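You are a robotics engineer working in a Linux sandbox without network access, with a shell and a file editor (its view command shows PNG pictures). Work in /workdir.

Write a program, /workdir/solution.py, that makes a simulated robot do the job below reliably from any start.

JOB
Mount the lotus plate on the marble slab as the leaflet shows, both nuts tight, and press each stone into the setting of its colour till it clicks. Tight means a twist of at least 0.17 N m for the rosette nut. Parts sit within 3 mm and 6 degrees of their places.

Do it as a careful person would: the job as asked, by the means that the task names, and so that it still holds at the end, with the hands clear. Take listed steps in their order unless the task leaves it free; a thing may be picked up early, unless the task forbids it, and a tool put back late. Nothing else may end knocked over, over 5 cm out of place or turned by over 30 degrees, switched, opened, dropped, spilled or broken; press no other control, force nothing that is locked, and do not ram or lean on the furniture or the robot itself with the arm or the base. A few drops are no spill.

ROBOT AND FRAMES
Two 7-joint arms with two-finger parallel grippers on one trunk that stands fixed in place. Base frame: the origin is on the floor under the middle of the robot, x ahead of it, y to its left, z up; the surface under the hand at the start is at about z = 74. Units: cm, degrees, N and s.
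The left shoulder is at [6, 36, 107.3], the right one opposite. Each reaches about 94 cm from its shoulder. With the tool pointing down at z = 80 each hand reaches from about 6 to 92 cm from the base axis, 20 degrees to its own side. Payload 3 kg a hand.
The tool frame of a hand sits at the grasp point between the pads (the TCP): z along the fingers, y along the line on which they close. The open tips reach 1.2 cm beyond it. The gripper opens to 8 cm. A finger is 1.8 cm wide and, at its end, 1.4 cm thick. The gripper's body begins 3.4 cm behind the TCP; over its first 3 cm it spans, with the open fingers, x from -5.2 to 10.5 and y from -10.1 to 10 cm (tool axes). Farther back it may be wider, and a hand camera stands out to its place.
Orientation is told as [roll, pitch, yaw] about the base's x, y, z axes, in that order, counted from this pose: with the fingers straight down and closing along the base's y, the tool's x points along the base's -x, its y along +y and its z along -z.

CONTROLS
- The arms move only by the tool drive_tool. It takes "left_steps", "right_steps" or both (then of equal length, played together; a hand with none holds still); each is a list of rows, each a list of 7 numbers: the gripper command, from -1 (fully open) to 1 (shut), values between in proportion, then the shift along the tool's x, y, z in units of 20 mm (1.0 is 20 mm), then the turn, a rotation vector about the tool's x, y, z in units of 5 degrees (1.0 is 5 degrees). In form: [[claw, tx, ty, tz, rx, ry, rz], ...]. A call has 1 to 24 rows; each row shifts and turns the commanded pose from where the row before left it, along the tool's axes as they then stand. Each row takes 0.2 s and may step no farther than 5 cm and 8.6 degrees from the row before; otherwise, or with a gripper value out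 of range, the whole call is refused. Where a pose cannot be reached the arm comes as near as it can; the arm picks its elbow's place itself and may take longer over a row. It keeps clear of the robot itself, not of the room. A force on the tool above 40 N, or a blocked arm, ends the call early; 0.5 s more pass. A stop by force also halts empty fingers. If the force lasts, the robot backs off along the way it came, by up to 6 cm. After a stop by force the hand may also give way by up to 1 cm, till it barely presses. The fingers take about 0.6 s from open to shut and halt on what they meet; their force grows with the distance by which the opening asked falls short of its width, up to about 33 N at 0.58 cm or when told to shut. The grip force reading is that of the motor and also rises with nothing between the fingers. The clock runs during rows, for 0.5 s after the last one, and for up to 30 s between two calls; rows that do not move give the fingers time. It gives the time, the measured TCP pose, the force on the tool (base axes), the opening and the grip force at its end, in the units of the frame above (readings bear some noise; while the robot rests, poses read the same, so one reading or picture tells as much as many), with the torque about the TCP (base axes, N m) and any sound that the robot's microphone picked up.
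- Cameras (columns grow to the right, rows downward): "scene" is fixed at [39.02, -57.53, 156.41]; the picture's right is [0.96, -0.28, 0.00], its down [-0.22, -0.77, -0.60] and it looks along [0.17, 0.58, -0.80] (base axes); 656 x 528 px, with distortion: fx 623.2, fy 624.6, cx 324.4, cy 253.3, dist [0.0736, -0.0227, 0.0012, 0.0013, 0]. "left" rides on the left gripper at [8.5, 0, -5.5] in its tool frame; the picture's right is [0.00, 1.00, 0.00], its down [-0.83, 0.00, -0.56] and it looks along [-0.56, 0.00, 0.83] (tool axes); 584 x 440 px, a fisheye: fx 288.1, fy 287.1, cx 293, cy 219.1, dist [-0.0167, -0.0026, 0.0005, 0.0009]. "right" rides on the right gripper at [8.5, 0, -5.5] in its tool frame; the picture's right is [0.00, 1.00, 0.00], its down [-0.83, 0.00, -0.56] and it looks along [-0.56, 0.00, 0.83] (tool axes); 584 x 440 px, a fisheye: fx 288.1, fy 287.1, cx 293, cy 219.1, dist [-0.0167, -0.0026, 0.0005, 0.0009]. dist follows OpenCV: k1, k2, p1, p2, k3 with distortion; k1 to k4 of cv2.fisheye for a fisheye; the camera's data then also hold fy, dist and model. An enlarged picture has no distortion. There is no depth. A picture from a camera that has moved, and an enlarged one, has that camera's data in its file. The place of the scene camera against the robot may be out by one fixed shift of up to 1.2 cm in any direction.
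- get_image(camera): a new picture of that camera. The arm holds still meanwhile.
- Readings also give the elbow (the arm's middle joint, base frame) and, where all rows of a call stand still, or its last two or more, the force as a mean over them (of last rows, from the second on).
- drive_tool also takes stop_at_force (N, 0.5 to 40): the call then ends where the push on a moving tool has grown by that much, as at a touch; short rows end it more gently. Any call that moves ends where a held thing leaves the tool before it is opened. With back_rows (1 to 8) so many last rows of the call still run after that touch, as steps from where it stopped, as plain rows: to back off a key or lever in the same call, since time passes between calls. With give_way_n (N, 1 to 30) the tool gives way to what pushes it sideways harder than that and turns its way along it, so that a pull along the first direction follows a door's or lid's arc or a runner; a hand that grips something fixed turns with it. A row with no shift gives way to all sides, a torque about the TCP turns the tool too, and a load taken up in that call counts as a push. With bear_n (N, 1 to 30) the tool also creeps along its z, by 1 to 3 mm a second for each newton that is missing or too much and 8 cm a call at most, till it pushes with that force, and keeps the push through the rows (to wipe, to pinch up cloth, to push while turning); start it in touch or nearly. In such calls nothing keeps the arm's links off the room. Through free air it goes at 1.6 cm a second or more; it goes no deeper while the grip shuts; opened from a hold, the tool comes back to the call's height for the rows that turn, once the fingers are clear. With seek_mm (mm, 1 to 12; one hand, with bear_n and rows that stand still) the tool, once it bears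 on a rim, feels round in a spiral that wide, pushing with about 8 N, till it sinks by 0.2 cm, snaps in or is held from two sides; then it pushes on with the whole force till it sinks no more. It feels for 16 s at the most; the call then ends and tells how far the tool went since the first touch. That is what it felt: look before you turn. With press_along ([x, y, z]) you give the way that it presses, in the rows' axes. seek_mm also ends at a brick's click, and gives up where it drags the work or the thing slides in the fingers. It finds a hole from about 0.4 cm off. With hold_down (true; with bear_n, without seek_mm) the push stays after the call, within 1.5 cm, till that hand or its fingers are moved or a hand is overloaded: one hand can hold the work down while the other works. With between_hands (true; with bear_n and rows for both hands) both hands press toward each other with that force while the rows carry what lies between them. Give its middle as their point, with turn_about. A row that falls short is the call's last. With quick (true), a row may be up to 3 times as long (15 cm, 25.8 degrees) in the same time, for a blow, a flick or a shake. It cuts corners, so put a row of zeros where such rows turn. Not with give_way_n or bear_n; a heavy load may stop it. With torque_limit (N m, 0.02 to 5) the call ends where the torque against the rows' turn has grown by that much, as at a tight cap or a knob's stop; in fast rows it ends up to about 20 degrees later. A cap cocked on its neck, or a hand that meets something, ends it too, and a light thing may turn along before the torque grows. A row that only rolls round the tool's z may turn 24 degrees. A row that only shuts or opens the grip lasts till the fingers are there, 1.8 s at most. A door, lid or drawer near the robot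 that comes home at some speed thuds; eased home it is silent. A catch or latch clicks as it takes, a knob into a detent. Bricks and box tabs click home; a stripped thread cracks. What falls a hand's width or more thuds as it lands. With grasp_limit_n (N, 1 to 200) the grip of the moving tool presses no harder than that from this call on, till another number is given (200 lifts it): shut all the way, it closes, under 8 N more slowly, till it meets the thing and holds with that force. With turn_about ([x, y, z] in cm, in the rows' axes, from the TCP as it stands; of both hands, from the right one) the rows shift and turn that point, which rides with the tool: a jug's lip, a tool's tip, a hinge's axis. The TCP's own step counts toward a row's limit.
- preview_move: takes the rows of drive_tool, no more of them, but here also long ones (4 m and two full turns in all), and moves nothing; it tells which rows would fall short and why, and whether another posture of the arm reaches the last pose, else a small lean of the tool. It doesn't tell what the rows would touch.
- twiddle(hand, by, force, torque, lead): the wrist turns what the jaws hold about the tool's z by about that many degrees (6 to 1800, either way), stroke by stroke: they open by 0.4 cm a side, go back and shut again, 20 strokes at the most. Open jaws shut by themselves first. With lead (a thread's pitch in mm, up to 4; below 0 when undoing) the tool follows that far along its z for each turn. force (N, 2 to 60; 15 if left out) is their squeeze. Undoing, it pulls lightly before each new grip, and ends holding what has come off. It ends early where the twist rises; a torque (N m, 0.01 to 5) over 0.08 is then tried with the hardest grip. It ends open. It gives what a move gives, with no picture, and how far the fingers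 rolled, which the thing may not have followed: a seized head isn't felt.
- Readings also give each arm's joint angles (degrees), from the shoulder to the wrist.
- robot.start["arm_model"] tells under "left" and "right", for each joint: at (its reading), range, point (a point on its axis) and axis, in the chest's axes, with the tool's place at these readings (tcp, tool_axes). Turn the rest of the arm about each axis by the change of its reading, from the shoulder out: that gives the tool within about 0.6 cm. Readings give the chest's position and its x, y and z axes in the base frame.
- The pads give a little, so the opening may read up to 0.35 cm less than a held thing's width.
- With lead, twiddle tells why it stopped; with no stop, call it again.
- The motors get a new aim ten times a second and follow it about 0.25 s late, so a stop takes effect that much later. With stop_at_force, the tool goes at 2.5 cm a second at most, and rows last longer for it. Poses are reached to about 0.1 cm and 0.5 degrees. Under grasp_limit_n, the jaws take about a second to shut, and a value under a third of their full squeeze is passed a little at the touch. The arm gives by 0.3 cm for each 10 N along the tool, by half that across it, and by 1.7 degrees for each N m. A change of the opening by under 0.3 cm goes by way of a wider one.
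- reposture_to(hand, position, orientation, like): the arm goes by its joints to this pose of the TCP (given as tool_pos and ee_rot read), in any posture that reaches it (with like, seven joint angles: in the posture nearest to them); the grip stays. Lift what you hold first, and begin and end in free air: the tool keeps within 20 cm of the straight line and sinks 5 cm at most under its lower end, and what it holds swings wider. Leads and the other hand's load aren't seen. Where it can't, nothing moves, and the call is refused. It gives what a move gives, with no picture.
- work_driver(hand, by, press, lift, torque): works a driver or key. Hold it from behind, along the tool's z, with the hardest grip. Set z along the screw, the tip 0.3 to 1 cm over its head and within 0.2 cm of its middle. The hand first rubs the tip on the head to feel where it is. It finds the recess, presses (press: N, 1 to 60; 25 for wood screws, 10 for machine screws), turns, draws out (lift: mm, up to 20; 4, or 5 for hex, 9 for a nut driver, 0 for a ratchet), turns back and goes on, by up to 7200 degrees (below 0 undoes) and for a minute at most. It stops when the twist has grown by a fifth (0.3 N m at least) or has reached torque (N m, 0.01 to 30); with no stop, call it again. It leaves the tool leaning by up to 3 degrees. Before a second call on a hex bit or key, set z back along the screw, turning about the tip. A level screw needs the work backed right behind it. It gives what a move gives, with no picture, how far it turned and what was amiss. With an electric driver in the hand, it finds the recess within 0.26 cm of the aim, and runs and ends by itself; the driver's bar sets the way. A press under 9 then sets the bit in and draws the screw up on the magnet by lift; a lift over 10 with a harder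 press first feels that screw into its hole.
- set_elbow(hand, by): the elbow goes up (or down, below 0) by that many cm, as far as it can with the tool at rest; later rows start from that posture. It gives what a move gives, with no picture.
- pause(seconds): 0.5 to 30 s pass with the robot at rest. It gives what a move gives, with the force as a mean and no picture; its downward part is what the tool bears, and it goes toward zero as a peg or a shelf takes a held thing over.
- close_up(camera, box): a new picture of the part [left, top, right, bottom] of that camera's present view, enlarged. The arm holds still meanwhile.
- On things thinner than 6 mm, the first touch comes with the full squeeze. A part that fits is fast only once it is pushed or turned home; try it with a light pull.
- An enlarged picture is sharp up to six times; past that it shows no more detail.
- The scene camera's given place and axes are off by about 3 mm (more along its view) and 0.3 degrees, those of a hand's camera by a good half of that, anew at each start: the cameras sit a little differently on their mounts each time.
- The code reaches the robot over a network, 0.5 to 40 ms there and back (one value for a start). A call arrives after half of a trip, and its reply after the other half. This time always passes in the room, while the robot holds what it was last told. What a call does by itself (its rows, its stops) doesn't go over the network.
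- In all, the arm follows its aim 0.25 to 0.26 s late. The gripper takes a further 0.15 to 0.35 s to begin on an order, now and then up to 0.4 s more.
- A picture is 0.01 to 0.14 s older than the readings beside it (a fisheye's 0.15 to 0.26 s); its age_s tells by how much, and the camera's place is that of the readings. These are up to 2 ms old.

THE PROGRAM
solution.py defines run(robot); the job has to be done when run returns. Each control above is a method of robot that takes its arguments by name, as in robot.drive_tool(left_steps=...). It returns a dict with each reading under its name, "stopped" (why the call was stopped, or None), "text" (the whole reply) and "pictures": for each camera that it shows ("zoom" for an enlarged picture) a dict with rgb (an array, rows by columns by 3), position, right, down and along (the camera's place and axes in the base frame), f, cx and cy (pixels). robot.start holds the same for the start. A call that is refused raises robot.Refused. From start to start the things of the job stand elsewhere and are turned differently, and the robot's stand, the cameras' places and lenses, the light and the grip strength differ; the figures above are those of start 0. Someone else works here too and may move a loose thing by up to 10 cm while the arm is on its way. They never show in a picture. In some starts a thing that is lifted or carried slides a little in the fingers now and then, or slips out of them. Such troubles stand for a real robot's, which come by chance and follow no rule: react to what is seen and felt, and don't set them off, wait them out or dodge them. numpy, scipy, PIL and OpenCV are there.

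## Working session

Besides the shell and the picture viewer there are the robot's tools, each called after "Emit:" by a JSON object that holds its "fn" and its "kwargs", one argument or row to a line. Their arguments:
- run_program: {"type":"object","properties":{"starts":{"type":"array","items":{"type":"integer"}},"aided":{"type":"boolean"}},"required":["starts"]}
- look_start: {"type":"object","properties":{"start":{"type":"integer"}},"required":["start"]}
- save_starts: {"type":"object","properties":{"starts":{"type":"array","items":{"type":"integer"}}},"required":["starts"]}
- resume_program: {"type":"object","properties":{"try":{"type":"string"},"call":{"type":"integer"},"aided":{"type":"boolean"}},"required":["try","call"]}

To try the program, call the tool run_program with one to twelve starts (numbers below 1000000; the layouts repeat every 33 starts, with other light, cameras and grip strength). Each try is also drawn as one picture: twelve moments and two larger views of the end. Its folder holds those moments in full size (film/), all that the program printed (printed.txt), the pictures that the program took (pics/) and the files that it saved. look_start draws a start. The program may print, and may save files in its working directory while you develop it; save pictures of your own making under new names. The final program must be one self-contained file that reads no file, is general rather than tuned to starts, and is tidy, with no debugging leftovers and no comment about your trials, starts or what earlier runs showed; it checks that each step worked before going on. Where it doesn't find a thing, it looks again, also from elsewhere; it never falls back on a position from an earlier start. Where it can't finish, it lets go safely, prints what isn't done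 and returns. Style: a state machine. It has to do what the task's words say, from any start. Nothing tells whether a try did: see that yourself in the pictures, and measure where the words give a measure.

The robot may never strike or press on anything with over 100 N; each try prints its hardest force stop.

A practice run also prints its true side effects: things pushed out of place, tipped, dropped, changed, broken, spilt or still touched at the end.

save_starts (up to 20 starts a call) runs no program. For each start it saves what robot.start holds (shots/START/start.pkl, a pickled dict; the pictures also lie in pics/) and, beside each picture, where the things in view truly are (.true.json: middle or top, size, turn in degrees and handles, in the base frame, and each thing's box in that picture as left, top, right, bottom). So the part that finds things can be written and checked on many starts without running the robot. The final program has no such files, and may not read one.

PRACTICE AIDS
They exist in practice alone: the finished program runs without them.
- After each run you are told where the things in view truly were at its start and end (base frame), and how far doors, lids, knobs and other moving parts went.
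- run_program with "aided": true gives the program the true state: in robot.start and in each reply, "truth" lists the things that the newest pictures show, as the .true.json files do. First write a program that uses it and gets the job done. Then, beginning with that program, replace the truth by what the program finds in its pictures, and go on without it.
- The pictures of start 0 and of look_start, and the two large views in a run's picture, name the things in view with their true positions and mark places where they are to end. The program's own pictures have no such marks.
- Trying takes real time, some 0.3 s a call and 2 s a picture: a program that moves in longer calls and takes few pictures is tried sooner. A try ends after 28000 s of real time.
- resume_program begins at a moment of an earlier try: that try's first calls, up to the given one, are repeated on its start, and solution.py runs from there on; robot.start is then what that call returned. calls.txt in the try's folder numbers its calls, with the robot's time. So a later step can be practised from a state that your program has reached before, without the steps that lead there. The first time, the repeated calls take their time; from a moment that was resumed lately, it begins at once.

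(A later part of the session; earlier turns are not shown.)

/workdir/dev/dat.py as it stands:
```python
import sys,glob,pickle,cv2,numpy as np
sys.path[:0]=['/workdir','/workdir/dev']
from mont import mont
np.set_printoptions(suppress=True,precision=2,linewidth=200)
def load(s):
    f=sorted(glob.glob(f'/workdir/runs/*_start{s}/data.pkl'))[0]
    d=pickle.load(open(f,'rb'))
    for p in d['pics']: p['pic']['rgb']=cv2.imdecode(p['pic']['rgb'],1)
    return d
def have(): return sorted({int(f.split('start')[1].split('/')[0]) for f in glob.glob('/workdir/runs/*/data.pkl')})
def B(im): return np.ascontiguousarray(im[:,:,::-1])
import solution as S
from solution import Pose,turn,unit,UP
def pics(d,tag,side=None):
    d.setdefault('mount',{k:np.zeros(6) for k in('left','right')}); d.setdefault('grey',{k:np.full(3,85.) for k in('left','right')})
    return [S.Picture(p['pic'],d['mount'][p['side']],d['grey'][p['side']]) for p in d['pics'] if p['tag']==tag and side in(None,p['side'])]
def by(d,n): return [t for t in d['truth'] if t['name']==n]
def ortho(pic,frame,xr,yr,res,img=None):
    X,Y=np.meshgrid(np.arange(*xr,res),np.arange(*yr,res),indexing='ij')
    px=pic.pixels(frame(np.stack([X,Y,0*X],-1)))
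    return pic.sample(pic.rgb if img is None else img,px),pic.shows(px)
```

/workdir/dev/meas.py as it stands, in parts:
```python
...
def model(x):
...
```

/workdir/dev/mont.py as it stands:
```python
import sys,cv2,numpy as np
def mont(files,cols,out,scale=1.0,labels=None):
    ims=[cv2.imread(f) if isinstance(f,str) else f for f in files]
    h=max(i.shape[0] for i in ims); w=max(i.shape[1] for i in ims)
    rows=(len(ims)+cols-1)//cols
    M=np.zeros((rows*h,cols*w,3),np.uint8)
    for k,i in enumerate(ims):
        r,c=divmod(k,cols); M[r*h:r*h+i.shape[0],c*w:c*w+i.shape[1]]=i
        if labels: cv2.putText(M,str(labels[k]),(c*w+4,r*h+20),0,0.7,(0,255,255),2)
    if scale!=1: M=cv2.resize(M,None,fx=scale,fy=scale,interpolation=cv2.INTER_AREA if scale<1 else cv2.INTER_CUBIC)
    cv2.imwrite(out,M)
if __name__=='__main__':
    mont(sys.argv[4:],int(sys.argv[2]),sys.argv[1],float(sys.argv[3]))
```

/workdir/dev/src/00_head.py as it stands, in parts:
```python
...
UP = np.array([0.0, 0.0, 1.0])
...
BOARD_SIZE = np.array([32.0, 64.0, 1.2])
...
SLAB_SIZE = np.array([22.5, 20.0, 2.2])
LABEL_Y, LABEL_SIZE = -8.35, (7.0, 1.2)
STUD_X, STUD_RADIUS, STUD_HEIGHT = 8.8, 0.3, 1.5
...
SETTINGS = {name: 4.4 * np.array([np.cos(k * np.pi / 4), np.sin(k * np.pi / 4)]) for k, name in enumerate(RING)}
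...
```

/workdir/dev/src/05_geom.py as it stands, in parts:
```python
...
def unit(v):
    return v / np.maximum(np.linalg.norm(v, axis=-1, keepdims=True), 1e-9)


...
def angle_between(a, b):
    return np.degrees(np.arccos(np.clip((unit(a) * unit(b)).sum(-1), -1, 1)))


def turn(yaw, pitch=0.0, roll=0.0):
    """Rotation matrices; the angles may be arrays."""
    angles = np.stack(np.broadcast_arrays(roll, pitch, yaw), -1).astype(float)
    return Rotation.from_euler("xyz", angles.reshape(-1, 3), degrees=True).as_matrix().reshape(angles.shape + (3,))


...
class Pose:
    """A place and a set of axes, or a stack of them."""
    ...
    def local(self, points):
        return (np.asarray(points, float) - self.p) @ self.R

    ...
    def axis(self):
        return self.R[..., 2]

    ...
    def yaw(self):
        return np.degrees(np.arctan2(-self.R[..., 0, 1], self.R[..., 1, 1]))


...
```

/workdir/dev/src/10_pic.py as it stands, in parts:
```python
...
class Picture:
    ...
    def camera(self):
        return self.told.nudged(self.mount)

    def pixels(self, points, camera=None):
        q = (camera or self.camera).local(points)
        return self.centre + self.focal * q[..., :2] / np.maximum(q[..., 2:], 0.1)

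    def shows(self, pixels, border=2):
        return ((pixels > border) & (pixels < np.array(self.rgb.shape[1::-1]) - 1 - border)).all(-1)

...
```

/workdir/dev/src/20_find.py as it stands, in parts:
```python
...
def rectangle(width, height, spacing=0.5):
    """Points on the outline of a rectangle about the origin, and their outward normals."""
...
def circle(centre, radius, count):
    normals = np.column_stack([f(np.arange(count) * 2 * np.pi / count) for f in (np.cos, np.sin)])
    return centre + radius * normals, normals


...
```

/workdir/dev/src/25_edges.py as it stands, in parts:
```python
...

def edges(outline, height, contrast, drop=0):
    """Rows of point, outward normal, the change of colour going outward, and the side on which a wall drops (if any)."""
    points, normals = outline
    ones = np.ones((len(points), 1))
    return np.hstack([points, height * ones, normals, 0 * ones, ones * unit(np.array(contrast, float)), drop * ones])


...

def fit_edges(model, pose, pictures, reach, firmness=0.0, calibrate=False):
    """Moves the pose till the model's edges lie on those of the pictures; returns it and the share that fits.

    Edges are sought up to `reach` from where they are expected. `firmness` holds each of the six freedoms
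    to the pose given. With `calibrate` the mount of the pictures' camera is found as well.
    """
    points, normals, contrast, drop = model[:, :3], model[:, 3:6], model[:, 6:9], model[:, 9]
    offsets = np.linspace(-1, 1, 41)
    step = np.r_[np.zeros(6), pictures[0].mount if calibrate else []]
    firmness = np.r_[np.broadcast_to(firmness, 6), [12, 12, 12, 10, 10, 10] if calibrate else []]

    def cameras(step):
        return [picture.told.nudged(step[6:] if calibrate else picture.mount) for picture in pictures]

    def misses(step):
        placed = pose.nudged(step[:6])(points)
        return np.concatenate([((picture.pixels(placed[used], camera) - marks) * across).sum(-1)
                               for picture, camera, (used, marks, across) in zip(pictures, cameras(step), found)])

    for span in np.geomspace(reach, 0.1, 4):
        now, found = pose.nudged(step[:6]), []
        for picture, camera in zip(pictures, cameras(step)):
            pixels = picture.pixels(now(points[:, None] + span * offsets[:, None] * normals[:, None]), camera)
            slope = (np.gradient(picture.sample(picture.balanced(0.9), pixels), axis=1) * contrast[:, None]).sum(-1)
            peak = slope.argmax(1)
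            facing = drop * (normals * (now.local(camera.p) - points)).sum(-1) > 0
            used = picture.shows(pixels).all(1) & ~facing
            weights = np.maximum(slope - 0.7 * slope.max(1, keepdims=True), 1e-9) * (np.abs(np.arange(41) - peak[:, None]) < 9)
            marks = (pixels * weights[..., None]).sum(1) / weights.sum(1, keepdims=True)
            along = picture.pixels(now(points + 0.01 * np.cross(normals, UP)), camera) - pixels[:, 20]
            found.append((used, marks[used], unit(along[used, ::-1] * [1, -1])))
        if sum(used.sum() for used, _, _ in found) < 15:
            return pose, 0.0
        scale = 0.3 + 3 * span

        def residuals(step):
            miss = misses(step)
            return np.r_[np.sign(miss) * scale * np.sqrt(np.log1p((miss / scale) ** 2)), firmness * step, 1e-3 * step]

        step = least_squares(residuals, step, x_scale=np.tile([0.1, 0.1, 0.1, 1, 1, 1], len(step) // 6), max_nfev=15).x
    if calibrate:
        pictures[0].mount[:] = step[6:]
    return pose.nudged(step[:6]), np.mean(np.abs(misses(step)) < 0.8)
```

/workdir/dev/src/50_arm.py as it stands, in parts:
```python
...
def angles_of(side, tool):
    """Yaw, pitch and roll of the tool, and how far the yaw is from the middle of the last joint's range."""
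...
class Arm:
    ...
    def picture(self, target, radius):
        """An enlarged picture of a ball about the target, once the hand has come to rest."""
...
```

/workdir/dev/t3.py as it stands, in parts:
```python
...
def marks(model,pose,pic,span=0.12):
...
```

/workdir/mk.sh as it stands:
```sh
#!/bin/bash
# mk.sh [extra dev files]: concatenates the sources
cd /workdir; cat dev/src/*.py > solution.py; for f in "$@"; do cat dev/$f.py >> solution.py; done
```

```bash
cd /workdir/dev; python3 - <<'E'
s=open('src/25_edges.py').read()
a=s.index("def edges("); b=s.index("def fit_edges")
s=s[:a]+'''FLAT, BRINK, UPRIGHT = range(3)     # a border of colours; the top of a wall; the flank of a round post


def edges(outline, height, contrast, kind=FLAT):
    """Rows of point, outward normal, the change of colour going outward, and the kind of edge."""
    points, normals = outline
    ones = np.ones((len(points), 1))
    return np.hstack([points, height * ones, normals, 0 * ones, ones * unit(np.array(contrast, float)), kind * ones])


BOARD_EDGES = edges(rectangle(*(BOARD_SIZE[:2] - 1.8), 1.0), 0, (1, 0, -1))
SLAB_EDGES = np.vstack([
    edges(rectangle(*(SLAB_SIZE[:2] - 0.08), 0.8), -0.19, (-1, -1, -1), BRINK),
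    edges(rectangle(*LABEL_SIZE, 0.25), 0, (-1, -0.3, 1.3)) + np.r_[0, LABEL_Y, np.zeros(8)],
    *[edges(circle((x, 0), STUD_RADIUS, 24), z, (1, 1, 1), UPRIGHT) for x in (-STUD_X, STUD_X) for z in (0.5, 0.7, 0.9, 1.1)]])
TINTS = dict(red=(2, -1, -1), teal=(-2, 1, 1), black=(-1, -1, -1), yellow=(1.2, 0.8, -2), green=(-1.3, 1.7, -0.4),
             pink=(1.5, -1.4, -0.1), orange=(1.7, -0.3, -1.4), purple=(0.3, -1.5, 1.2), blue=(-1.1, -0.8, 1.9))


def plate_edges(filled=()):
    """The coloured mouths of the empty settings."""
    return np.vstack([edges(circle(SETTINGS[name], 1.345 if name == "red" else 0.85, 32), 1.46 if name == "red" else 0.69,
                            -np.array(tint)) for name, tint in TINTS.items() if name not in filled])


'''+s[b:]
s=s.replace("points, normals, contrast, drop = model[:, :3], model[:, 3:6], model[:, 6:9], model[:, 9]\n","points, normals, contrast, kind = model[:, :3], model[:, 3:6], model[:, 6:9], model[:, 9]\n    tangents = np.where(kind[:, None] == UPRIGHT, UP, np.cross(normals, UP))\n")
s=s.replace('''            facing = drop * (normals * (now.local(camera.p) - points)).sum(-1) > 0
            used = picture.shows(pixels).all(1) & ~facing
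''','''            sight = now.local(camera.p) - points
            facing = (normals * unit(sight * [1, 1, 0])).sum(-1)
            flank = (np.abs(facing) < 0.13) & (angle_between(sight, UP) > 15)
            used = picture.shows(pixels).all(1) & np.choose(kind.astype(int), [True, facing < 0, flank])
''').replace("0.01 * np.cross(normals, UP)","0.01 * tangents").replace("[12, 12, 12, 10, 10, 10]","[8, 8, 3, 8, 8, 8]")
open('src/25_edges.py','w').write(s)
E
../mk.sh; cat > t2.py <<'E'
from dat import *
import time
for s in have():
    if s<66 or s==82: continue
    d=load(s); P=pics(d,'survey'); ts=by(d,'marble slab')[0]; tp=by(d,'lotus plate')[0]
    pl=Pose([*tp['centre'][:2],75.2],turn(tp['yaw']))@Pose([0,-1.77,0])
    t0=time.time(); R,q2=S.fit_edges(S.plate_edges(),pl,pics(d,'plate'),0.4,calibrate=True)
    print(s,'plate',round(q2,2),(R.p-pl.p).round(3).tolist(),R.yaw.round(2),R.axis[:2]*57.3,d['mount']['left'],round(time.time()-t0,2))
    sl=Pose([*ts['centre'][:2],77.4],turn(ts['yaw']))
    R,q2=S.fit_edges(S.SLAB_EDGES,sl,pics(d,'slab','left'),0.4)
    print('     slab',round(q2,2),(R.p-sl.p).round(3).tolist(),R.yaw.round(2),R.axis[:2]*57.3)
    R,q2=S.fit_edges(S.SLAB_EDGES,sl,pics(d,'slab','left'),0.4,calibrate=True)
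    print('     slab',round(q2,2),(R.p-sl.p).round(3).tolist(),R.yaw.round(2),R.axis[:2]*57.3,d['mount']['left'])
E
python3 t2.py
```

```text
66 plate 0.59 [0.016, 0.042, 0.389] 0.22 [-0.05  0.36] [-0.02  0.13 -0.18 -0.1   0.04 -0.1 ] 0.53
     slab 0.54 [-0.044, -0.063, 0.255] -16.05 [-0.26 -0.28]
     slab 0.86 [0.022, 0.012, -0.053] -16.36 [-0.01  0.17] [ 0.    0.1   0.32  0.07 -0.04  0.09]
70 plate 0.6 [0.024, -0.028, -0.251] -0.0 [-0.27 -0.01] [-0.17 -0.11 -0.18  0.06 -0.03 -0.03] 0.65
     slab 0.68 [0.084, 0.041, -0.113] -89.89 [0.26 0.25]
     slab 0.88 [0.061, -0.001, 0.047] -89.97 [-0.01  0.  ] [-0.2  -0.   -0.38  0.13  0.09 -0.05]
71 plate 0.63 [0.015, 0.036, -0.151] -0.02 [-0.15  0.08] [-0.19 -0.07 -0.01  0.06 -0.08 -0.1 ] 0.55
     slab 0.83 [0.056, 0.069, -0.026] -89.99 [-0.07 -0.11]
     slab 0.87 [0.056, 0.074, 0.004] -89.95 [-0.08 -0.09] [-0.2  -0.03 -0.05  0.11 -0.08 -0.13]
72 plate 0.56 [-0.032, -0.019, 0.029] -0.01 [0.25 0.04] [-0.    0.01  0.06 -0.01  0.01 -0.06] 0.79
     slab 0.73 [-0.052, 0.023, 0.104] -6.83 [-0.  -0.1]
     slab 0.79 [-0.035, 0.047, -0.007] -6.91 [0.05 0.07] [ 0.04  0.02  0.24  0.08 -0.05 -0.03]
73 plate 0.58 [0.04, 0.018, -0.286] -0.04 [-0.32  0.16] [ 0.09 -0.16 -0.25 -0.01  0.   -0.06] 0.7
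     slab 0.68 [0.056, 0.107, -0.125] 0.46 [-0.18  0.33]
     slab 0.77 [0.048, 0.08, -0.052] 0.47 [-0.21  0.16] [ 0.19 -0.16 -0.36 -0.08 -0.16 -0.16]
76 plate 0.63 [-0.012, -0.026, 0.076] 0.05 [0.19 0.22] [-0.01 -0.03 -0.2   0.01  0.05 -0.11] 0.7
     slab 0.7 [0.008, -0.013, 0.08] -90.0 [-0.09 -0.05]
     slab 0.84 [0.029, -0.001, -0.003] -90.04 [ 0.13 -0.01] [-0.06 -0.03 -0.08  0.09  0.17  0.04]
77 plate 0.65 [-0.016, -0.012, -0.065] 0.15 [ 0.38 -0.13] [-0.03 -0.02 -0.01  0.09  0.01 -0.14] 0.58
     slab 0.83 [0.027, 0.042, 0.02] -89.82 [ 0.05 -0.03]
     slab 0.86 [0.03, 0.041, -0.001] -89.95 [0.05 0.04] [-0.07  0.    0.03  0.19  0.07  0.01]
87 plate 0.6 [0.007, 0.024, -0.23] -0.12 [-0.49 -0.07] [-0.03 -0.09  0.02  0.03  0.08  0.05] 0.69
     slab 0.65 [0.09, 0.073, -0.114] -90.08 [ 0.53 -0.03]
     slab 0.84 [0.034, 0.038, 0.018] -90.11 [ 0.13 -0.14] [-0.08 -0.04 -0.21  0.03  0.19  0.04]
89 plate 0.6 [-0.05, -0.018, -0.374] -0.03 [0.07 0.07] [ 0.01 -0.01 -0.06 -0.02  0.02  0.04] 0.59
     slab 0.61 [0.062, 0.068, -0.178] -89.95 [0.6  0.25]
     slab 0.77 [0.008, 0.008, -0.038] -89.91 [ 0.22 -0.02] [-0.05  0.06 -0.3   0.02  0.13 -0.  ]
97 plate 0.64 [-0.035, -0.021, -0.176] 0.1 [0.16 0.16] [ 0.04 -0.05 -0.09  0.05 -0.01 -0.  ] 0.57
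     slab 0.82 [0.013, 0.04, -0.059] -89.87 [0.14 0.18]
     slab 0.9 [0.01, 0.019, 0.008] -89.92 [0.06 0.09] [ 0.01 -0.01 -0.18  0.07  0.09  0.05]
98 plate 0.48 [-0.009, -0.015, 0.246] 0.08 [ 0.32 -0.17] [-0.13 -0.05 -0.12 -0.02 -0.03  0.08] 0.62
     slab 0.46 [-0.032, -0.045, 0.252] -90.08 [-0.52 -0.44]
     slab 0.73 [0.047, 0.01, -0.017] -89.92 [ 0.06 -0.09] [-0.19 -0.19  0.31 -0.07  0.09  0.21]
```

```bash
cd /workdir/dev; cat > t4.py <<'E'
from dat import *
ims=[]
for s in (66,):
    d=load(s); ts=by(d,'marble slab')[0]; tp=by(d,'lotus plate')[0]
    sl=Pose([*ts['centre'][:2],77.4],turn(ts['yaw']))
    R,q2=S.fit_edges(S.SLAB_EDGES,sl,pics(d,'slab','left'),0.4,calibrate=True)
    pl=Pose([*tp['centre'][:2],75.2],turn(tp['yaw']))@Pose([0,-1.77,0])
    for p in pics(d,'plate'):
        M=S.plate_edges(); px=p.pixels(pl(M[:,:3])); c=p.pixels(pl.p).astype(int); o=c-140
        im=cv2.resize(B(p.rgb)[o[1]:o[1]+280,o[0]:o[0]+280],None,fx=2.2,fy=2.2,interpolation=cv2.INTER_CUBIC)
        for q in (px-o+0.5)*2.2-0.5: cv2.circle(im,tuple((q*16).astype(int)),12,(0,255,0),-1,cv2.LINE_AA,4)
        ims.append(im)
mont(ims,3,'../view/a.png')
E
python3 t4.py
```

```text
(no output)
```

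View /workdir/view/a.png

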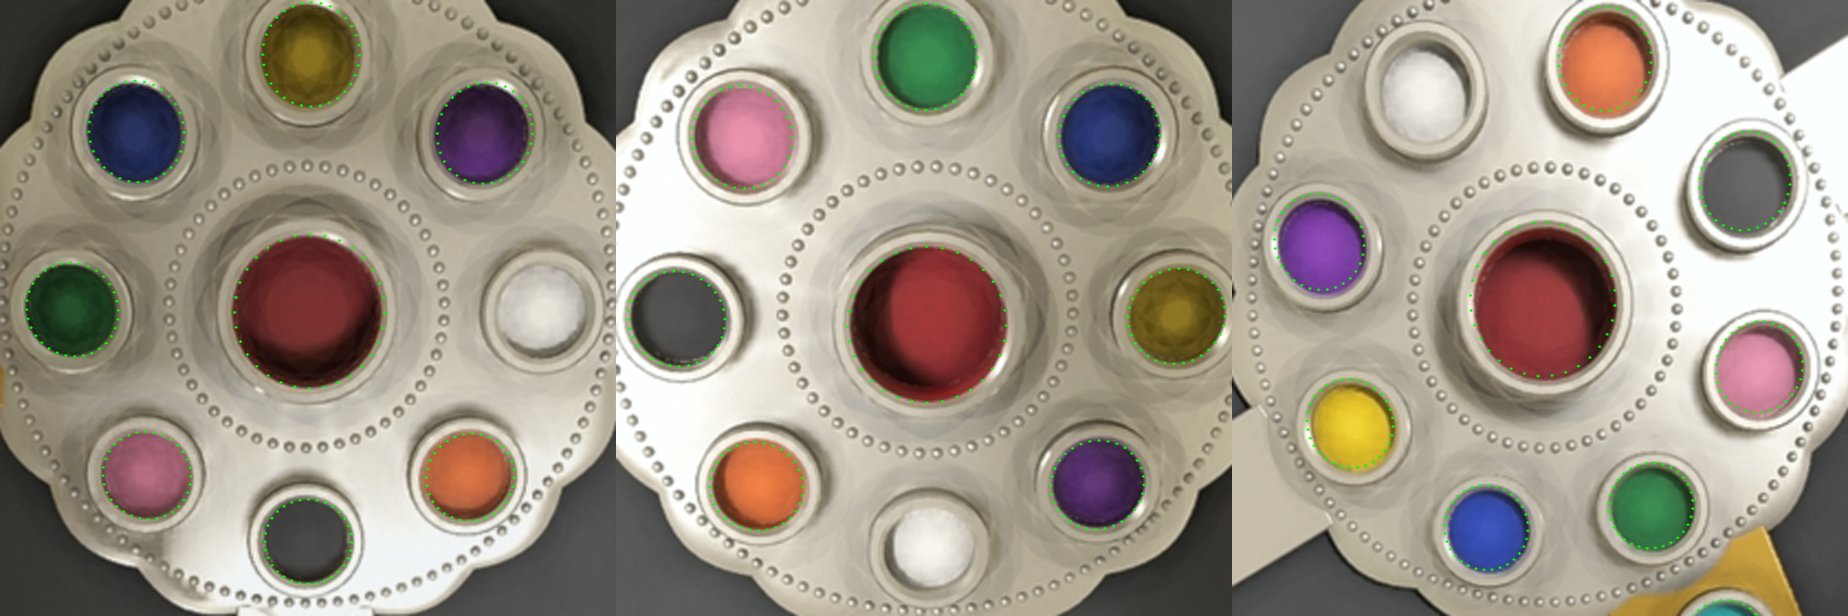

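```bash
cd /workdir/dev; python3 - <<'E'
s=open('src/25_edges.py').read()
a=s.index("TINTS ="); b=s.index("def fit_edges")
s=s[:a]+'''ABSORBS = dict(red=(0, 1, 1), teal=(1, 0, 0), black=(1, 1, 1), yellow=(0, 0, 1), green=(2, 0, 1),
               pink=(0, 1, 0), orange=(0, 1, 2), purple=(0, 1, 0), blue=(1, 1, 0))


def plate_edges(filled=()):
    """The coloured mouths of the empty settings."""
    return np.vstack([edges(circle(SETTINGS[name], 1.345 if name == "red" else 0.85, 32), 1.46 if name == "red" else 0.69, lacks)
                      for name, lacks in ABSORBS.items() if name not in filled])


'''+s[b:]
s=s.replace("max_nfev=15","max_nfev=40")
open('src/25_edges.py','w').write(s)
E
../mk.sh; python3 t2.py | grep -v "slab.*\]$" ; python3 t2.py | awk 'NR%3==0'
```

```text
66 plate 0.7 [0.019, 0.045, 0.469] 0.27 [0.09 0.15] [-0.03  0.14 -0.24 -0.09  0.05 -0.12] 0.51
70 plate 0.67 [0.027, -0.027, -0.209] 0.03 [ 0.14 -0.05] [-0.17 -0.11 -0.18  0.05 -0.01 -0.04] 0.44
71 plate 0.69 [0.021, 0.044, -0.121] 0.05 [-0.11 -0.11] [-0.19 -0.08  0.01  0.06 -0.08 -0.13] 0.39
72 plate 0.63 [-0.032, -0.016, 0.053] 0.03 [ 0.4  -0.08] [-0.    0.    0.09 -0.03  0.   -0.03] 0.59
73 plate 0.6 [0.043, 0.019, -0.159] -0.0 [ 0.02 -0.16] [ 0.1  -0.13 -0.34  0.01 -0.02 -0.04] 0.67
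76 plate 0.66 [-0.005, -0.024, 0.015] 0.08 [ 0.18 -0.02] [-0.01 -0.04 -0.12  0.04  0.06 -0.12] 0.44
77 plate 0.68 [-0.013, -0.011, -0.023] 0.17 [ 0.03 -0.01] [-0.04 -0.03  0.    0.08  0.02 -0.12] 0.5
87 plate 0.63 [-0.007, 0.027, -0.244] -0.15 [ 0.14 -0.09] [-0.04 -0.11  0.06  0.02  0.08  0.05] 0.84
89 plate 0.66 [-0.046, -0.014, -0.405] -0.01 [0.31 0.  ] [ 0.   -0.02  0.01  0.02  0.04  0.05] 0.9
97 plate 0.66 [-0.035, -0.016, -0.229] -0.0 [0.27 0.07] [ 0.03 -0.08 -0.01  0.04 -0.01  0.11] 0.73
98 plate 0.67 [-0.001, -0.007, 0.2] 0.04 [ 0.29 -0.16] [-0.13 -0.07 -0.01  0.02 -0.05  0.19] 0.74
     slab 0.86 [0.022, 0.013, -0.051] -16.36 [0.   0.17] [ 0.01  0.1   0.31  0.07 -0.04  0.08]
     slab 0.87 [0.062, -0.0, 0.05] -89.98 [0.   0.02] [-0.19 -0.01 -0.38  0.11  0.08 -0.04]
     slab 0.88 [0.055, 0.075, 0.008] -89.96 [-0.1  -0.09] [-0.2  -0.03 -0.05  0.11 -0.08 -0.12]
     slab 0.81 [-0.037, 0.046, -0.005] -6.9 [0.04 0.07] [ 0.05  0.03  0.24  0.09 -0.06 -0.04]
     slab 0.76 [0.048, 0.08, -0.054] 0.46 [-0.22  0.16] [ 0.19 -0.16 -0.36 -0.09 -0.16 -0.16]
     slab 0.84 [0.029, -0.001, -0.003] -90.05 [ 0.11 -0.01] [-0.06 -0.03 -0.08  0.1   0.17  0.05]
     slab 0.87 [0.029, 0.041, 0.001] -89.94 [0.06 0.04] [-0.08  0.01  0.03  0.2   0.08  0.01]
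     slab 0.84 [0.034, 0.037, 0.018] -90.11 [ 0.13 -0.14] [-0.08 -0.04 -0.21  0.03  0.19  0.04]
     slab 0.77 [0.008, 0.008, -0.038] -89.92 [ 0.22 -0.01] [-0.05  0.06 -0.3   0.02  0.13 -0.  ]
     slab 0.89 [0.012, 0.02, 0.009] -89.93 [0.06 0.09] [ 0.01 -0.01 -0.18  0.07  0.08  0.05]
     slab 0.73 [0.047, 0.011, -0.015] -89.9 [ 0.07 -0.07] [-0.19 -0.19  0.31 -0.06  0.11  0.19]
```

```bash
cd /workdir/dev; cat > t4.py <<'E'
from dat import *
for s in (66,70,87,89,98):
    d=load(s); ts=by(d,'marble slab')[0]; tp=by(d,'lotus plate')[0]
    sl=Pose([*ts['centre'][:2],77.4],turn(ts['yaw']))
    R,q2=S.fit_edges(S.SLAB_EDGES,sl,pics(d,'slab','left'),0.4,calibrate=True)
    pl=Pose([*tp['centre'][:2],75.2],turn(tp['yaw']))@Pose([0,-1.77,0])
    print(s,d['mount']['left'])
    for p,raw in zip(pics(d,'plate'),[p for p in d['pics'] if p['tag']=='plate']):
        a=S.angles_of('left',Pose(*raw['tool']))[0]
        R1,q=S.fit_edges(S.plate_edges(),pl,[p],0.3,[0,0,1e3,1e3,1e3,0]); R2,q2=S.fit_edges(S.plate_edges(),pl,[p],0.3)
        print('   pl',a.round(),unit(p.camera.p-pl.p),(R1.p-pl.p).round(3).tolist(),R1.yaw.round(2),round(q,2),'|',R2.p-pl.p,R2.axis[:2]*57.3,round(q2,2))
    for p,raw in zip(pics(d,'slab','left'),[p for p in d['pics'] if p['tag']=='slab' and p['side']=='left']):
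        a=S.angles_of('left',Pose(*raw['tool']))[0]
        R1,q=S.fit_edges(S.SLAB_EDGES,sl,[p],0.3,[0,0,1e3,1e3,1e3,0]); R2,q2=S.fit_edges(S.SLAB_EDGES,sl,[p],0.3)
        print('   sl',a.round(),unit(p.camera.p-sl.p),(R1.p-sl.p).round(3).tolist(),R1.yaw.round(2),round(q,2),'|',R2.p-sl.p,R2.axis[:2]*57.3,round(q2,2))
E
python3 t4.py
```

```text
66 [ 0.    0.1   0.31  0.07 -0.04  0.09]
   pl [-180.   20.   -0.] [0.03 0.   1.  ] [-0.009, 0.031, -0.0] 0.08 0.6 | [-0.01  0.05 -0.12] [0.04 0.01] 0.74
   pl [-90.  20.   0.] [-0.01  0.17  0.99] [0.025, 0.008, -0.0] 0.02 0.7 | [ 0.03 -0.   -0.1 ] [0.02 0.  ] 0.77
   pl [60. 20.  0.] [0.07 0.1  0.99] [0.004, 0.091, -0.0] 0.07 0.56 | [-0.    0.09 -0.07] [0.16 0.25] 0.6
   sl [45. 20.  0.] [-0.02 -0.05  1.  ] [0.036, -0.002, -0.0] -16.33 0.7 | [ 0.03 -0.01 -0.07] [0.08 0.15] 0.85
   sl [-45. -12.   0.] [-0.47  0.49  0.73] [0.041, 0.022, -0.0] -16.35 0.88 | [ 0.05  0.01 -0.03] [-0.08 -0.08] 0.92
   sl [-135.   45.   -0.] [-0.37 -0.37  0.85] [0.004, 0.007, -0.0] -16.41 0.79 | [ 0.01  0.02 -0.05] [0.01 0.16] 0.96
   sl [-225.    0.   -0.] [ 0.26 -0.26  0.93] [0.015, 0.004, -0.0] -16.37 0.8 | [ 0.02  0.02 -0.03] [0.03 0.46] 0.92
70 [-0.19 -0.01 -0.39  0.11  0.08 -0.04]
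   pl [-180.   20.   -0.] [ 0.03 -0.01  1.  ] [0.005, -0.045, 0.0] 0.06 0.73 | [ 0.   -0.05  0.01] [ 0.4  -0.21] 0.72
   pl [-90.  20.   0.] [0.01 0.19 0.98] [0.044, -0.052, 0.0] 0.01 0.74 | [ 0.04 -0.05  0.  ] [ 0.12 -0.  ] 0.74
   pl [75. 20. -0.] [0.02 0.08 1.  ] [0.023, -0.003, 0.0] 0.15 0.59 | [-0.01 -0.01  0.22] [2.85 0.76] 0.54
   sl [-135.   20.   -0.] [0.02 0.03 1.  ] [0.065, 0.01, 0.0] -89.9 0.68 | [ 0.07 -0.    0.07] [0.17 0.02] 0.93
   sl [-45. -12.  -0.] [-0.48  0.46  0.75] [0.079, -0.083, 0.0] -90.23 0.89 | [ 0.06 -0.03  0.05] [0.04 0.14] 0.98
   sl [75. 45.  0.] [0.14 0.5  0.86] [0.035, -0.035, 0.0] -90.09 0.82 | [0.04 0.02 0.02] [-0.08  0.17] 0.87
   sl [-195.    0.    0.] [ 0.36 -0.09  0.93] [0.063, 0.001, 0.0] -90.0 0.92 | [0.07 0.   0.05] [-0.1  -0.01] 0.98
87 [-0.08 -0.04 -0.21  0.03  0.19  0.04]
   pl [-180.   20.    0.] [0.04 0.02 1.  ] [0.0, 0.051, 0.0] -0.15 0.68 | [-0.    0.05  0.02] [ 0.15 -0.09] 0.67
   pl [-90.  20.  -0.] [-0.01  0.17  0.99] [0.004, 0.018, 0.0] -0.14 0.69 | [0.   0.02 0.01] [ 0.07 -0.06] 0.68
   pl [60. 20. -0.] [0.06 0.08 0.99] [-0.017, 0.017, 0.0] -0.09 0.57 | [-0.05  0.01  0.2 ] [3.12 0.78] 0.53
   sl [45. 20.  0.] [-0.02 -0.03  1.  ] [0.013, 0.042, -0.0] -90.1 0.9 | [ 0.02  0.03 -0.  ] [ 0.15 -0.09] 0.92
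   sl [-45. -12.  -0.] [-0.48  0.47  0.74] [0.042, 0.024, -0.0] -90.23 0.98 | [ 0.05  0.02 -0.02] [ 0.05 -0.03] 0.98
   sl [-135.   45.    0.] [-0.37 -0.36  0.86] [0.036, 0.029, 0.0] -90.14 0.73 | [0.03 0.   0.05] [ 0.31 -0.15] 0.84
   sl [-225.   -0.   -0.] [ 0.27 -0.27  0.92] [0.034, 0.054, 0.0] -90.12 0.78 | [0.04 0.05 0.04] [ 0.04 -0.06] 0.85
89 [-0.04  0.06 -0.3   0.02  0.12 -0.  ]
   pl [-180.   20.   -0.] [ 0.03 -0.    1.  ] [-0.05, -0.014, -0.0] 0.06 0.65 | [-0.05 -0.   -0.08] [ 0.41 -0.02] 0.7
   pl [-90.  20.  -0.] [0.   0.18 0.98] [-0.059, 0.001, -0.0] 0.03 0.64 | [-0.06 -0.01 -0.09] [0.14 0.21] 0.76
   pl [45. 20. -0.] [0.07 0.07 1.  ] [-0.027, -0.034, -0.0] 0.14 0.49 | [-0.06 -0.04  0.08] [3.23 1.05] 0.55
   sl [45. 20.  0.] [-0.04 -0.02  1.  ] [0.012, 0.029, -0.0] -89.83 0.66 | [ 0.01  0.02 -0.07] [0.24 0.03] 0.79
   sl [-45. -12.   0.] [-0.47  0.47  0.74] [-0.005, -0.008, -0.0] -90.04 0.8 | [ 0.01 -0.04 -0.07] [0.12 0.12] 0.95
   sl [-135.   45.   -0.] [-0.36 -0.36  0.86] [-0.037, 0.004, -0.0] -89.92 0.67 | [ 0.01  0.01 -0.02] [ 0.32 -0.06] 0.68
   sl [-225.    0.   -0.] [ 0.26 -0.26  0.93] [0.002, -0.003, -0.0] -89.94 0.8 | [ 0.    0.   -0.01] [0.08 0.1 ] 0.81
98 [-0.19 -0.19  0.31 -0.06  0.1   0.19]
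   pl [-180.   20.   -0.] [0.04 0.02 1.  ] [0.0, -0.038, -0.0] 0.17 0.57 | [-0.01 -0.01 -0.13] [ 0.4  -0.19] 0.7
   pl [-90.  20.   0.] [-0.01  0.18  0.98] [-0.011, 0.027, -0.0] 0.02 0.55 | [ 0.    0.01 -0.14] [0.05 0.08] 0.74
   pl [60. 20.  0.] [0.06 0.08 0.99] [0.0, -0.023, -0.0] 0.14 0.47 | [-0.03 -0.03  0.04] [3.04 0.88] 0.6
   sl [45. 20.  0.] [-0.02 -0.04  1.  ] [0.037, 0.017, -0.0] -89.91 0.74 | [ 0.04  0.   -0.02] [ 0.1  -0.15] 0.73
   sl [-45. -12.   0.] [-0.48  0.47  0.74] [0.059, 0.014, -0.0] -90.04 0.7 | [ 0.09 -0.01 -0.04] [-0.02  0.05] 0.82
   sl [-135.   45.    1.] [-0.37 -0.35  0.86] [0.014, 0.025, 0.0] -89.87 0.65 | [0.02 0.01 0.01] [ 0.18 -0.06] 0.66
   sl [-225.    0.    0.] [ 0.27 -0.26  0.93] [0.05, 0.007, -0.0] -89.88 0.84 | [ 0.05  0.01 -0.03] [-0.01 -0.06] 0.79
```

```bash
cd /workdir/dev; python3 -c "
from dat import *
d=load(70)
for p in d['pics']:
    if p['tag'] in('plate','slab'): print(p['tag'],p['pic']['rgb'].shape,{k:v for k,v in p['pic'].items() if k not in('rgb','right','down','along')}, Pose(*p['tool']).local(p['pic']['position']))
P=pics(d,'plate'); mont([B(p.rgb) for p in P],3,'../view/a.png')
"; tail -8 ../runs/015_start70/calls.txt | cut -c1-250
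```

```text
slab (584, 584, 3) {'position': array([ 71.51,  -4.93, 102.24]), 'f': 439.0, 'cx': 289.1, 'cy': 442.0, 'age_s': 0.226} [ 8.44  0.   -5.55]
slab (584, 584, 3) {'position': array([ 71.23, -21.72,  96.1 ]), 'f': 492.5, 'cx': 285.3, 'cy': 343.6, 'age_s': 0.222} [ 8.52  0.05 -5.5 ]
slab (584, 584, 3) {'position': array([ 74.19, -17.55,  98.72]), 'f': 420.9, 'cx': 293.2, 'cy': 476.7, 'age_s': 0.227} [ 8.51 -0.06 -5.51]
slab (584, 584, 3) {'position': array([ 61.7 ,  -4.86, 100.53]), 'f': 447.8, 'cx': 294.5, 'cy': 435.4, 'age_s': 0.203} [ 8.59  0.03 -5.49]
slab (584, 584, 3) {'position': array([ 71.53,  -4.52, 102.12]), 'f': 438.1, 'cx': 287.9, 'cy': 438.6, 'age_s': 0.188} [ 8.49  0.02 -5.46]
slab (584, 584, 3) {'position': array([59.19,  6.6 , 96.17]), 'f': 486.6, 'cx': 286.6, 'cy': 353.0, 'age_s': 0.207} [ 8.48 -0.04 -5.46]
slab (584, 584, 3) {'position': array([74.35,  7.58, 98.71]), 'f': 420.9, 'cx': 293.2, 'cy': 476.7, 'age_s': 0.206} [ 8.5  -0.   -5.49]
slab (584, 584, 3) {'position': array([ 79.96,  -7.32, 100.72]), 'f': 446.5, 'cx': 289.1, 'cy': 438.4, 'age_s': 0.191} [ 8.5   0.03 -5.48]
plate (584, 584, 3) {'position': array([76.1 , 15.61, 97.28]), 'f': 501.8, 'cx': 304.2, 'cy': 452.5, 'age_s': 0.194} [ 8.49  0.01 -5.47]
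plate (584, 584, 3) {'position': array([75.89, 20.28, 96.82]), 'f': 550.3, 'cx': 302.7, 'cy': 331.9, 'age_s': 0.189} [ 8.45  0.04 -5.49]
plate (584, 584, 3) {'position': array([75.85, 17.92, 97.13]), 'f': 462.3, 'cx': 293.2, 'cy': 508.8, 'age_s': 0.187} [ 8.5  -0.01 -5.49]
169 192.6 s drive_tool
170 193.6 s pause
171 193.6 s close_up
172 193.8 s preview_move
173 200.0 s drive_tool
174 201.1 s drive_tool
175 202.1 s pause
176 202.2 s close_up
```

View /workdir/view/a.png

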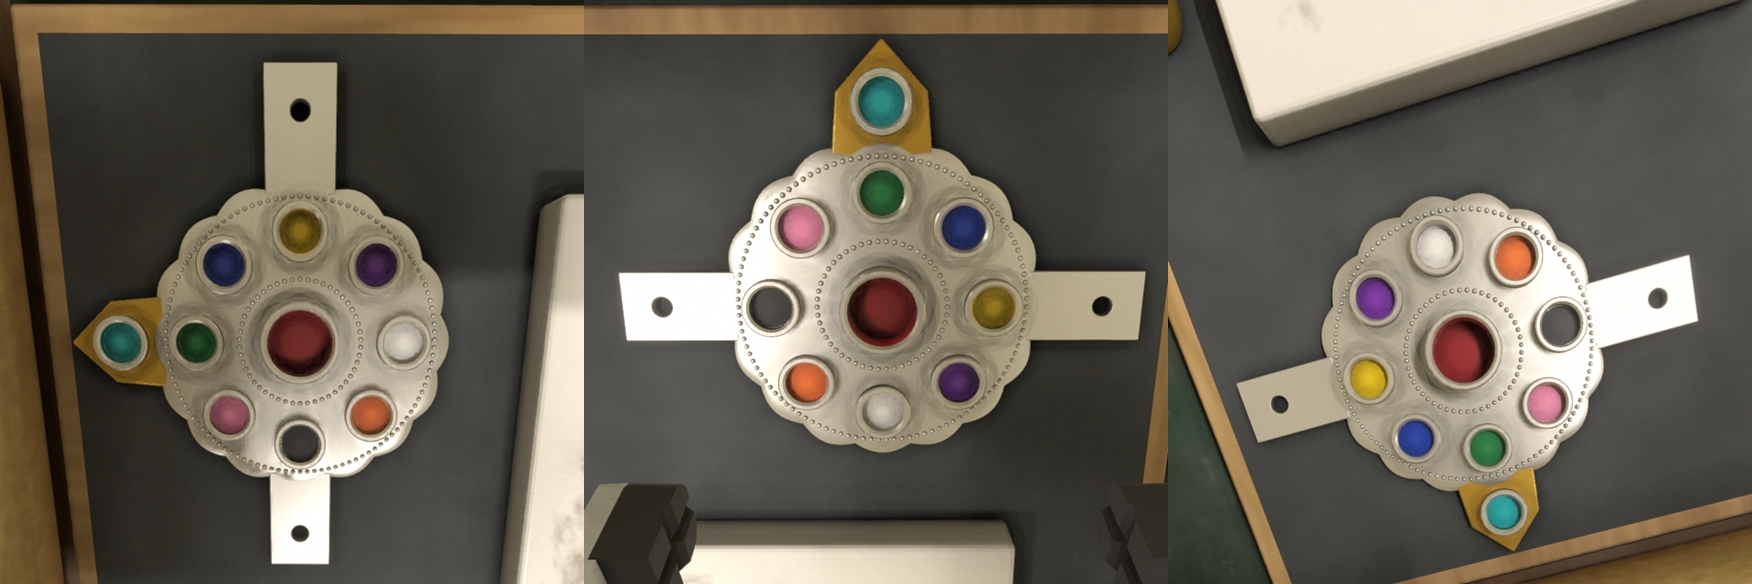

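```bash
cd /workdir/dev; cat > t4.py <<'E'
from dat import *
from t3 import marks
from scipy.optimize import least_squares
for s in (70,87,98):
    d=load(s); ts=by(d,'marble slab')[0]; tp=by(d,'lotus plate')[0]
    sl=Pose([*ts['centre'][:2],77.4],turn(ts['yaw']))
    pl=Pose([*tp['centre'][:2],75.2],turn(tp['yaw']))@Pose([0,-1.77,0]); b=by(d,'grey work board')[0]['centre']; bd=Pose([*b[:2],75.2])
    P=pics(d,'slab','left')
    sl,q2=S.fit_edges(S.SLAB_EDGES,sl,P[:2]+P[3:],0.4,calibrate=True)
    pl,q=S.fit_edges(S.plate_edges(),pl,pics(d,'plate')[:2],0.3)
    SE=S.SLAB_EDGES[S.SLAB_EDGES[:,9]<2]
    for tag,models in(('plate',[(S.plate_edges(),pl)]),('slab',[(SE,sl)]),('survey',[(SE,sl),(S.BOARD_EDGES,bd),(S.plate_edges(),pl)])):
        for p in pics(d,tag,'left'):
            f0,c0=p.focal.copy(),p.centre.copy(); x=np.zeros(4)
            for span in(0.3,0.2,0.12):
                O=[(m,o,*marks(m,o,p,span)) for m,o in models]
                def res(x):
                    p.focal=f0*(1+x[:2]/100); p.centre=c0+x[2:]
                    return np.concatenate([((p.pixels(o(m[u,:3]))-k)*a).sum(1) for m,o,u,k,a in O])
                r=least_squares(res,x,loss='cauchy',f_scale=0.5); x=r.x; res(x)
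            print(s,tag,f0[0],c0,np.degrees(np.arctan(c0[1]/f0[0])).round(1),x,np.median(np.abs(r.fun)).round(2))
E
python3 t4.py
```

```text
70 plate 501.8 [304.2 452.5] 42.0 [ 0.07 -0.01  0.15  0.55] 0.35
70 plate 550.3 [302.7 331.9] 31.1 [ 0.04  0.02  0.64 -0.17] 0.36
70 plate 462.3 [293.2 508.8] 47.7 [ 0.43 -0.14  1.18  1.06] 0.55
70 slab 438.1 [287.9 438.6] 45.0 [0.07 0.03 0.06 0.09] 0.28
70 slab 486.6 [286.6 353. ] 36.0 [-0.05 -0.03 -0.1   0.04] 0.28
70 slab 420.9 [293.2 476.7] 48.6 [-0.12  0.04  0.98  0.67] 0.27
70 slab 446.5 [289.1 438.4] 44.5 [-0.01 -0.05 -0.06 -0.08] 0.17
70 survey 411.4 [289.2 460.6] 48.2 [ 0.09 -0.82 -0.01  1.03] 0.28
70 survey 411.4 [289.2 459.8] 48.2 [-0.98 -0.3  -0.01  0.39] 0.42
70 survey 405.7 [287.8 465.5] 48.9 [ 0.07 -0.85 -0.36 -0.37] 0.2
87 plate 511.6 [283.5 440.8] 40.7 [-0.14 -0.27 -0.65  0.18] 0.31
87 plate 535.7 [285.1 348. ] 33.0 [-0.13 -0.24  0.38  0.14] 0.32
87 plate 466.5 [282.  512.5] 47.7 [-0.28 -0.11  0.63  0.36] 0.44
87 slab 437.4 [294.4 434.9] 44.8 [-0.05 -0.09 -0.04 -0.07] 0.23
87 slab 489.8 [290.4 349.5] 35.5 [-0.22  0.11 -0.14  0.05] 0.15
87 slab 420.9 [290.4 476.7] 48.6 [0.08 0.11 0.58 1.21] 0.39
87 slab 447.8 [294.5 436.3] 44.3 [ 0.13  0.05 -0.02  0.13] 0.16
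87 survey 412.2 [290.5 463.1] 48.3 [-0.09 -0.34 -0.45  0.3 ] 0.34
87 survey 406.6 [286.5 460.2] 48.5 [ 0.26 -0.62 -0.14  1.32] 0.45
87 survey 405.7 [298.4 465.8] 48.9 [ 0.15 -0.66 -0.94  0.11] 0.22
98 plate 506.8 [283.6 450. ] 41.6 [-0.1  -0.34 -0.2  -0.09] 0.35
98 plate 539.8 [295.9 353.3] 33.2 [-0.12 -0.15  0.42  0.04] 0.37
98 plate 462.3 [293.2 509.7] 47.8 [-0.04 -0.57 -0.51  0.25] 0.42
98 slab 447.8 [289.1 435.4] 44.2 [0.02 0.01 0.05 0.08] 0.27
98 slab 490.5 [290.4 347.1] 35.3 [-0.09 -0.01 -0.2  -0.  ] 0.29
98 slab 422.8 [297.2 478.9] 48.6 [ 0.11  0.23 -0.88  1.49] 0.27
98 slab 445.8 [295.8 435. ] 44.3 [ 0.12 -0.05  0.03  0.01] 0.24
98 survey 409.0 [294.4 464. ] 48.6 [-0.19 -0.66  0.44  0.87] 0.32
98 survey 409.0 [291.8 464.5] 48.6 [ 0.3  -0.26  0.2   0.34] 0.27
98 survey 405.7 [287.8 465.5] 48.9 [ 0.16 -0.28  0.18  0.88] 0.37
```

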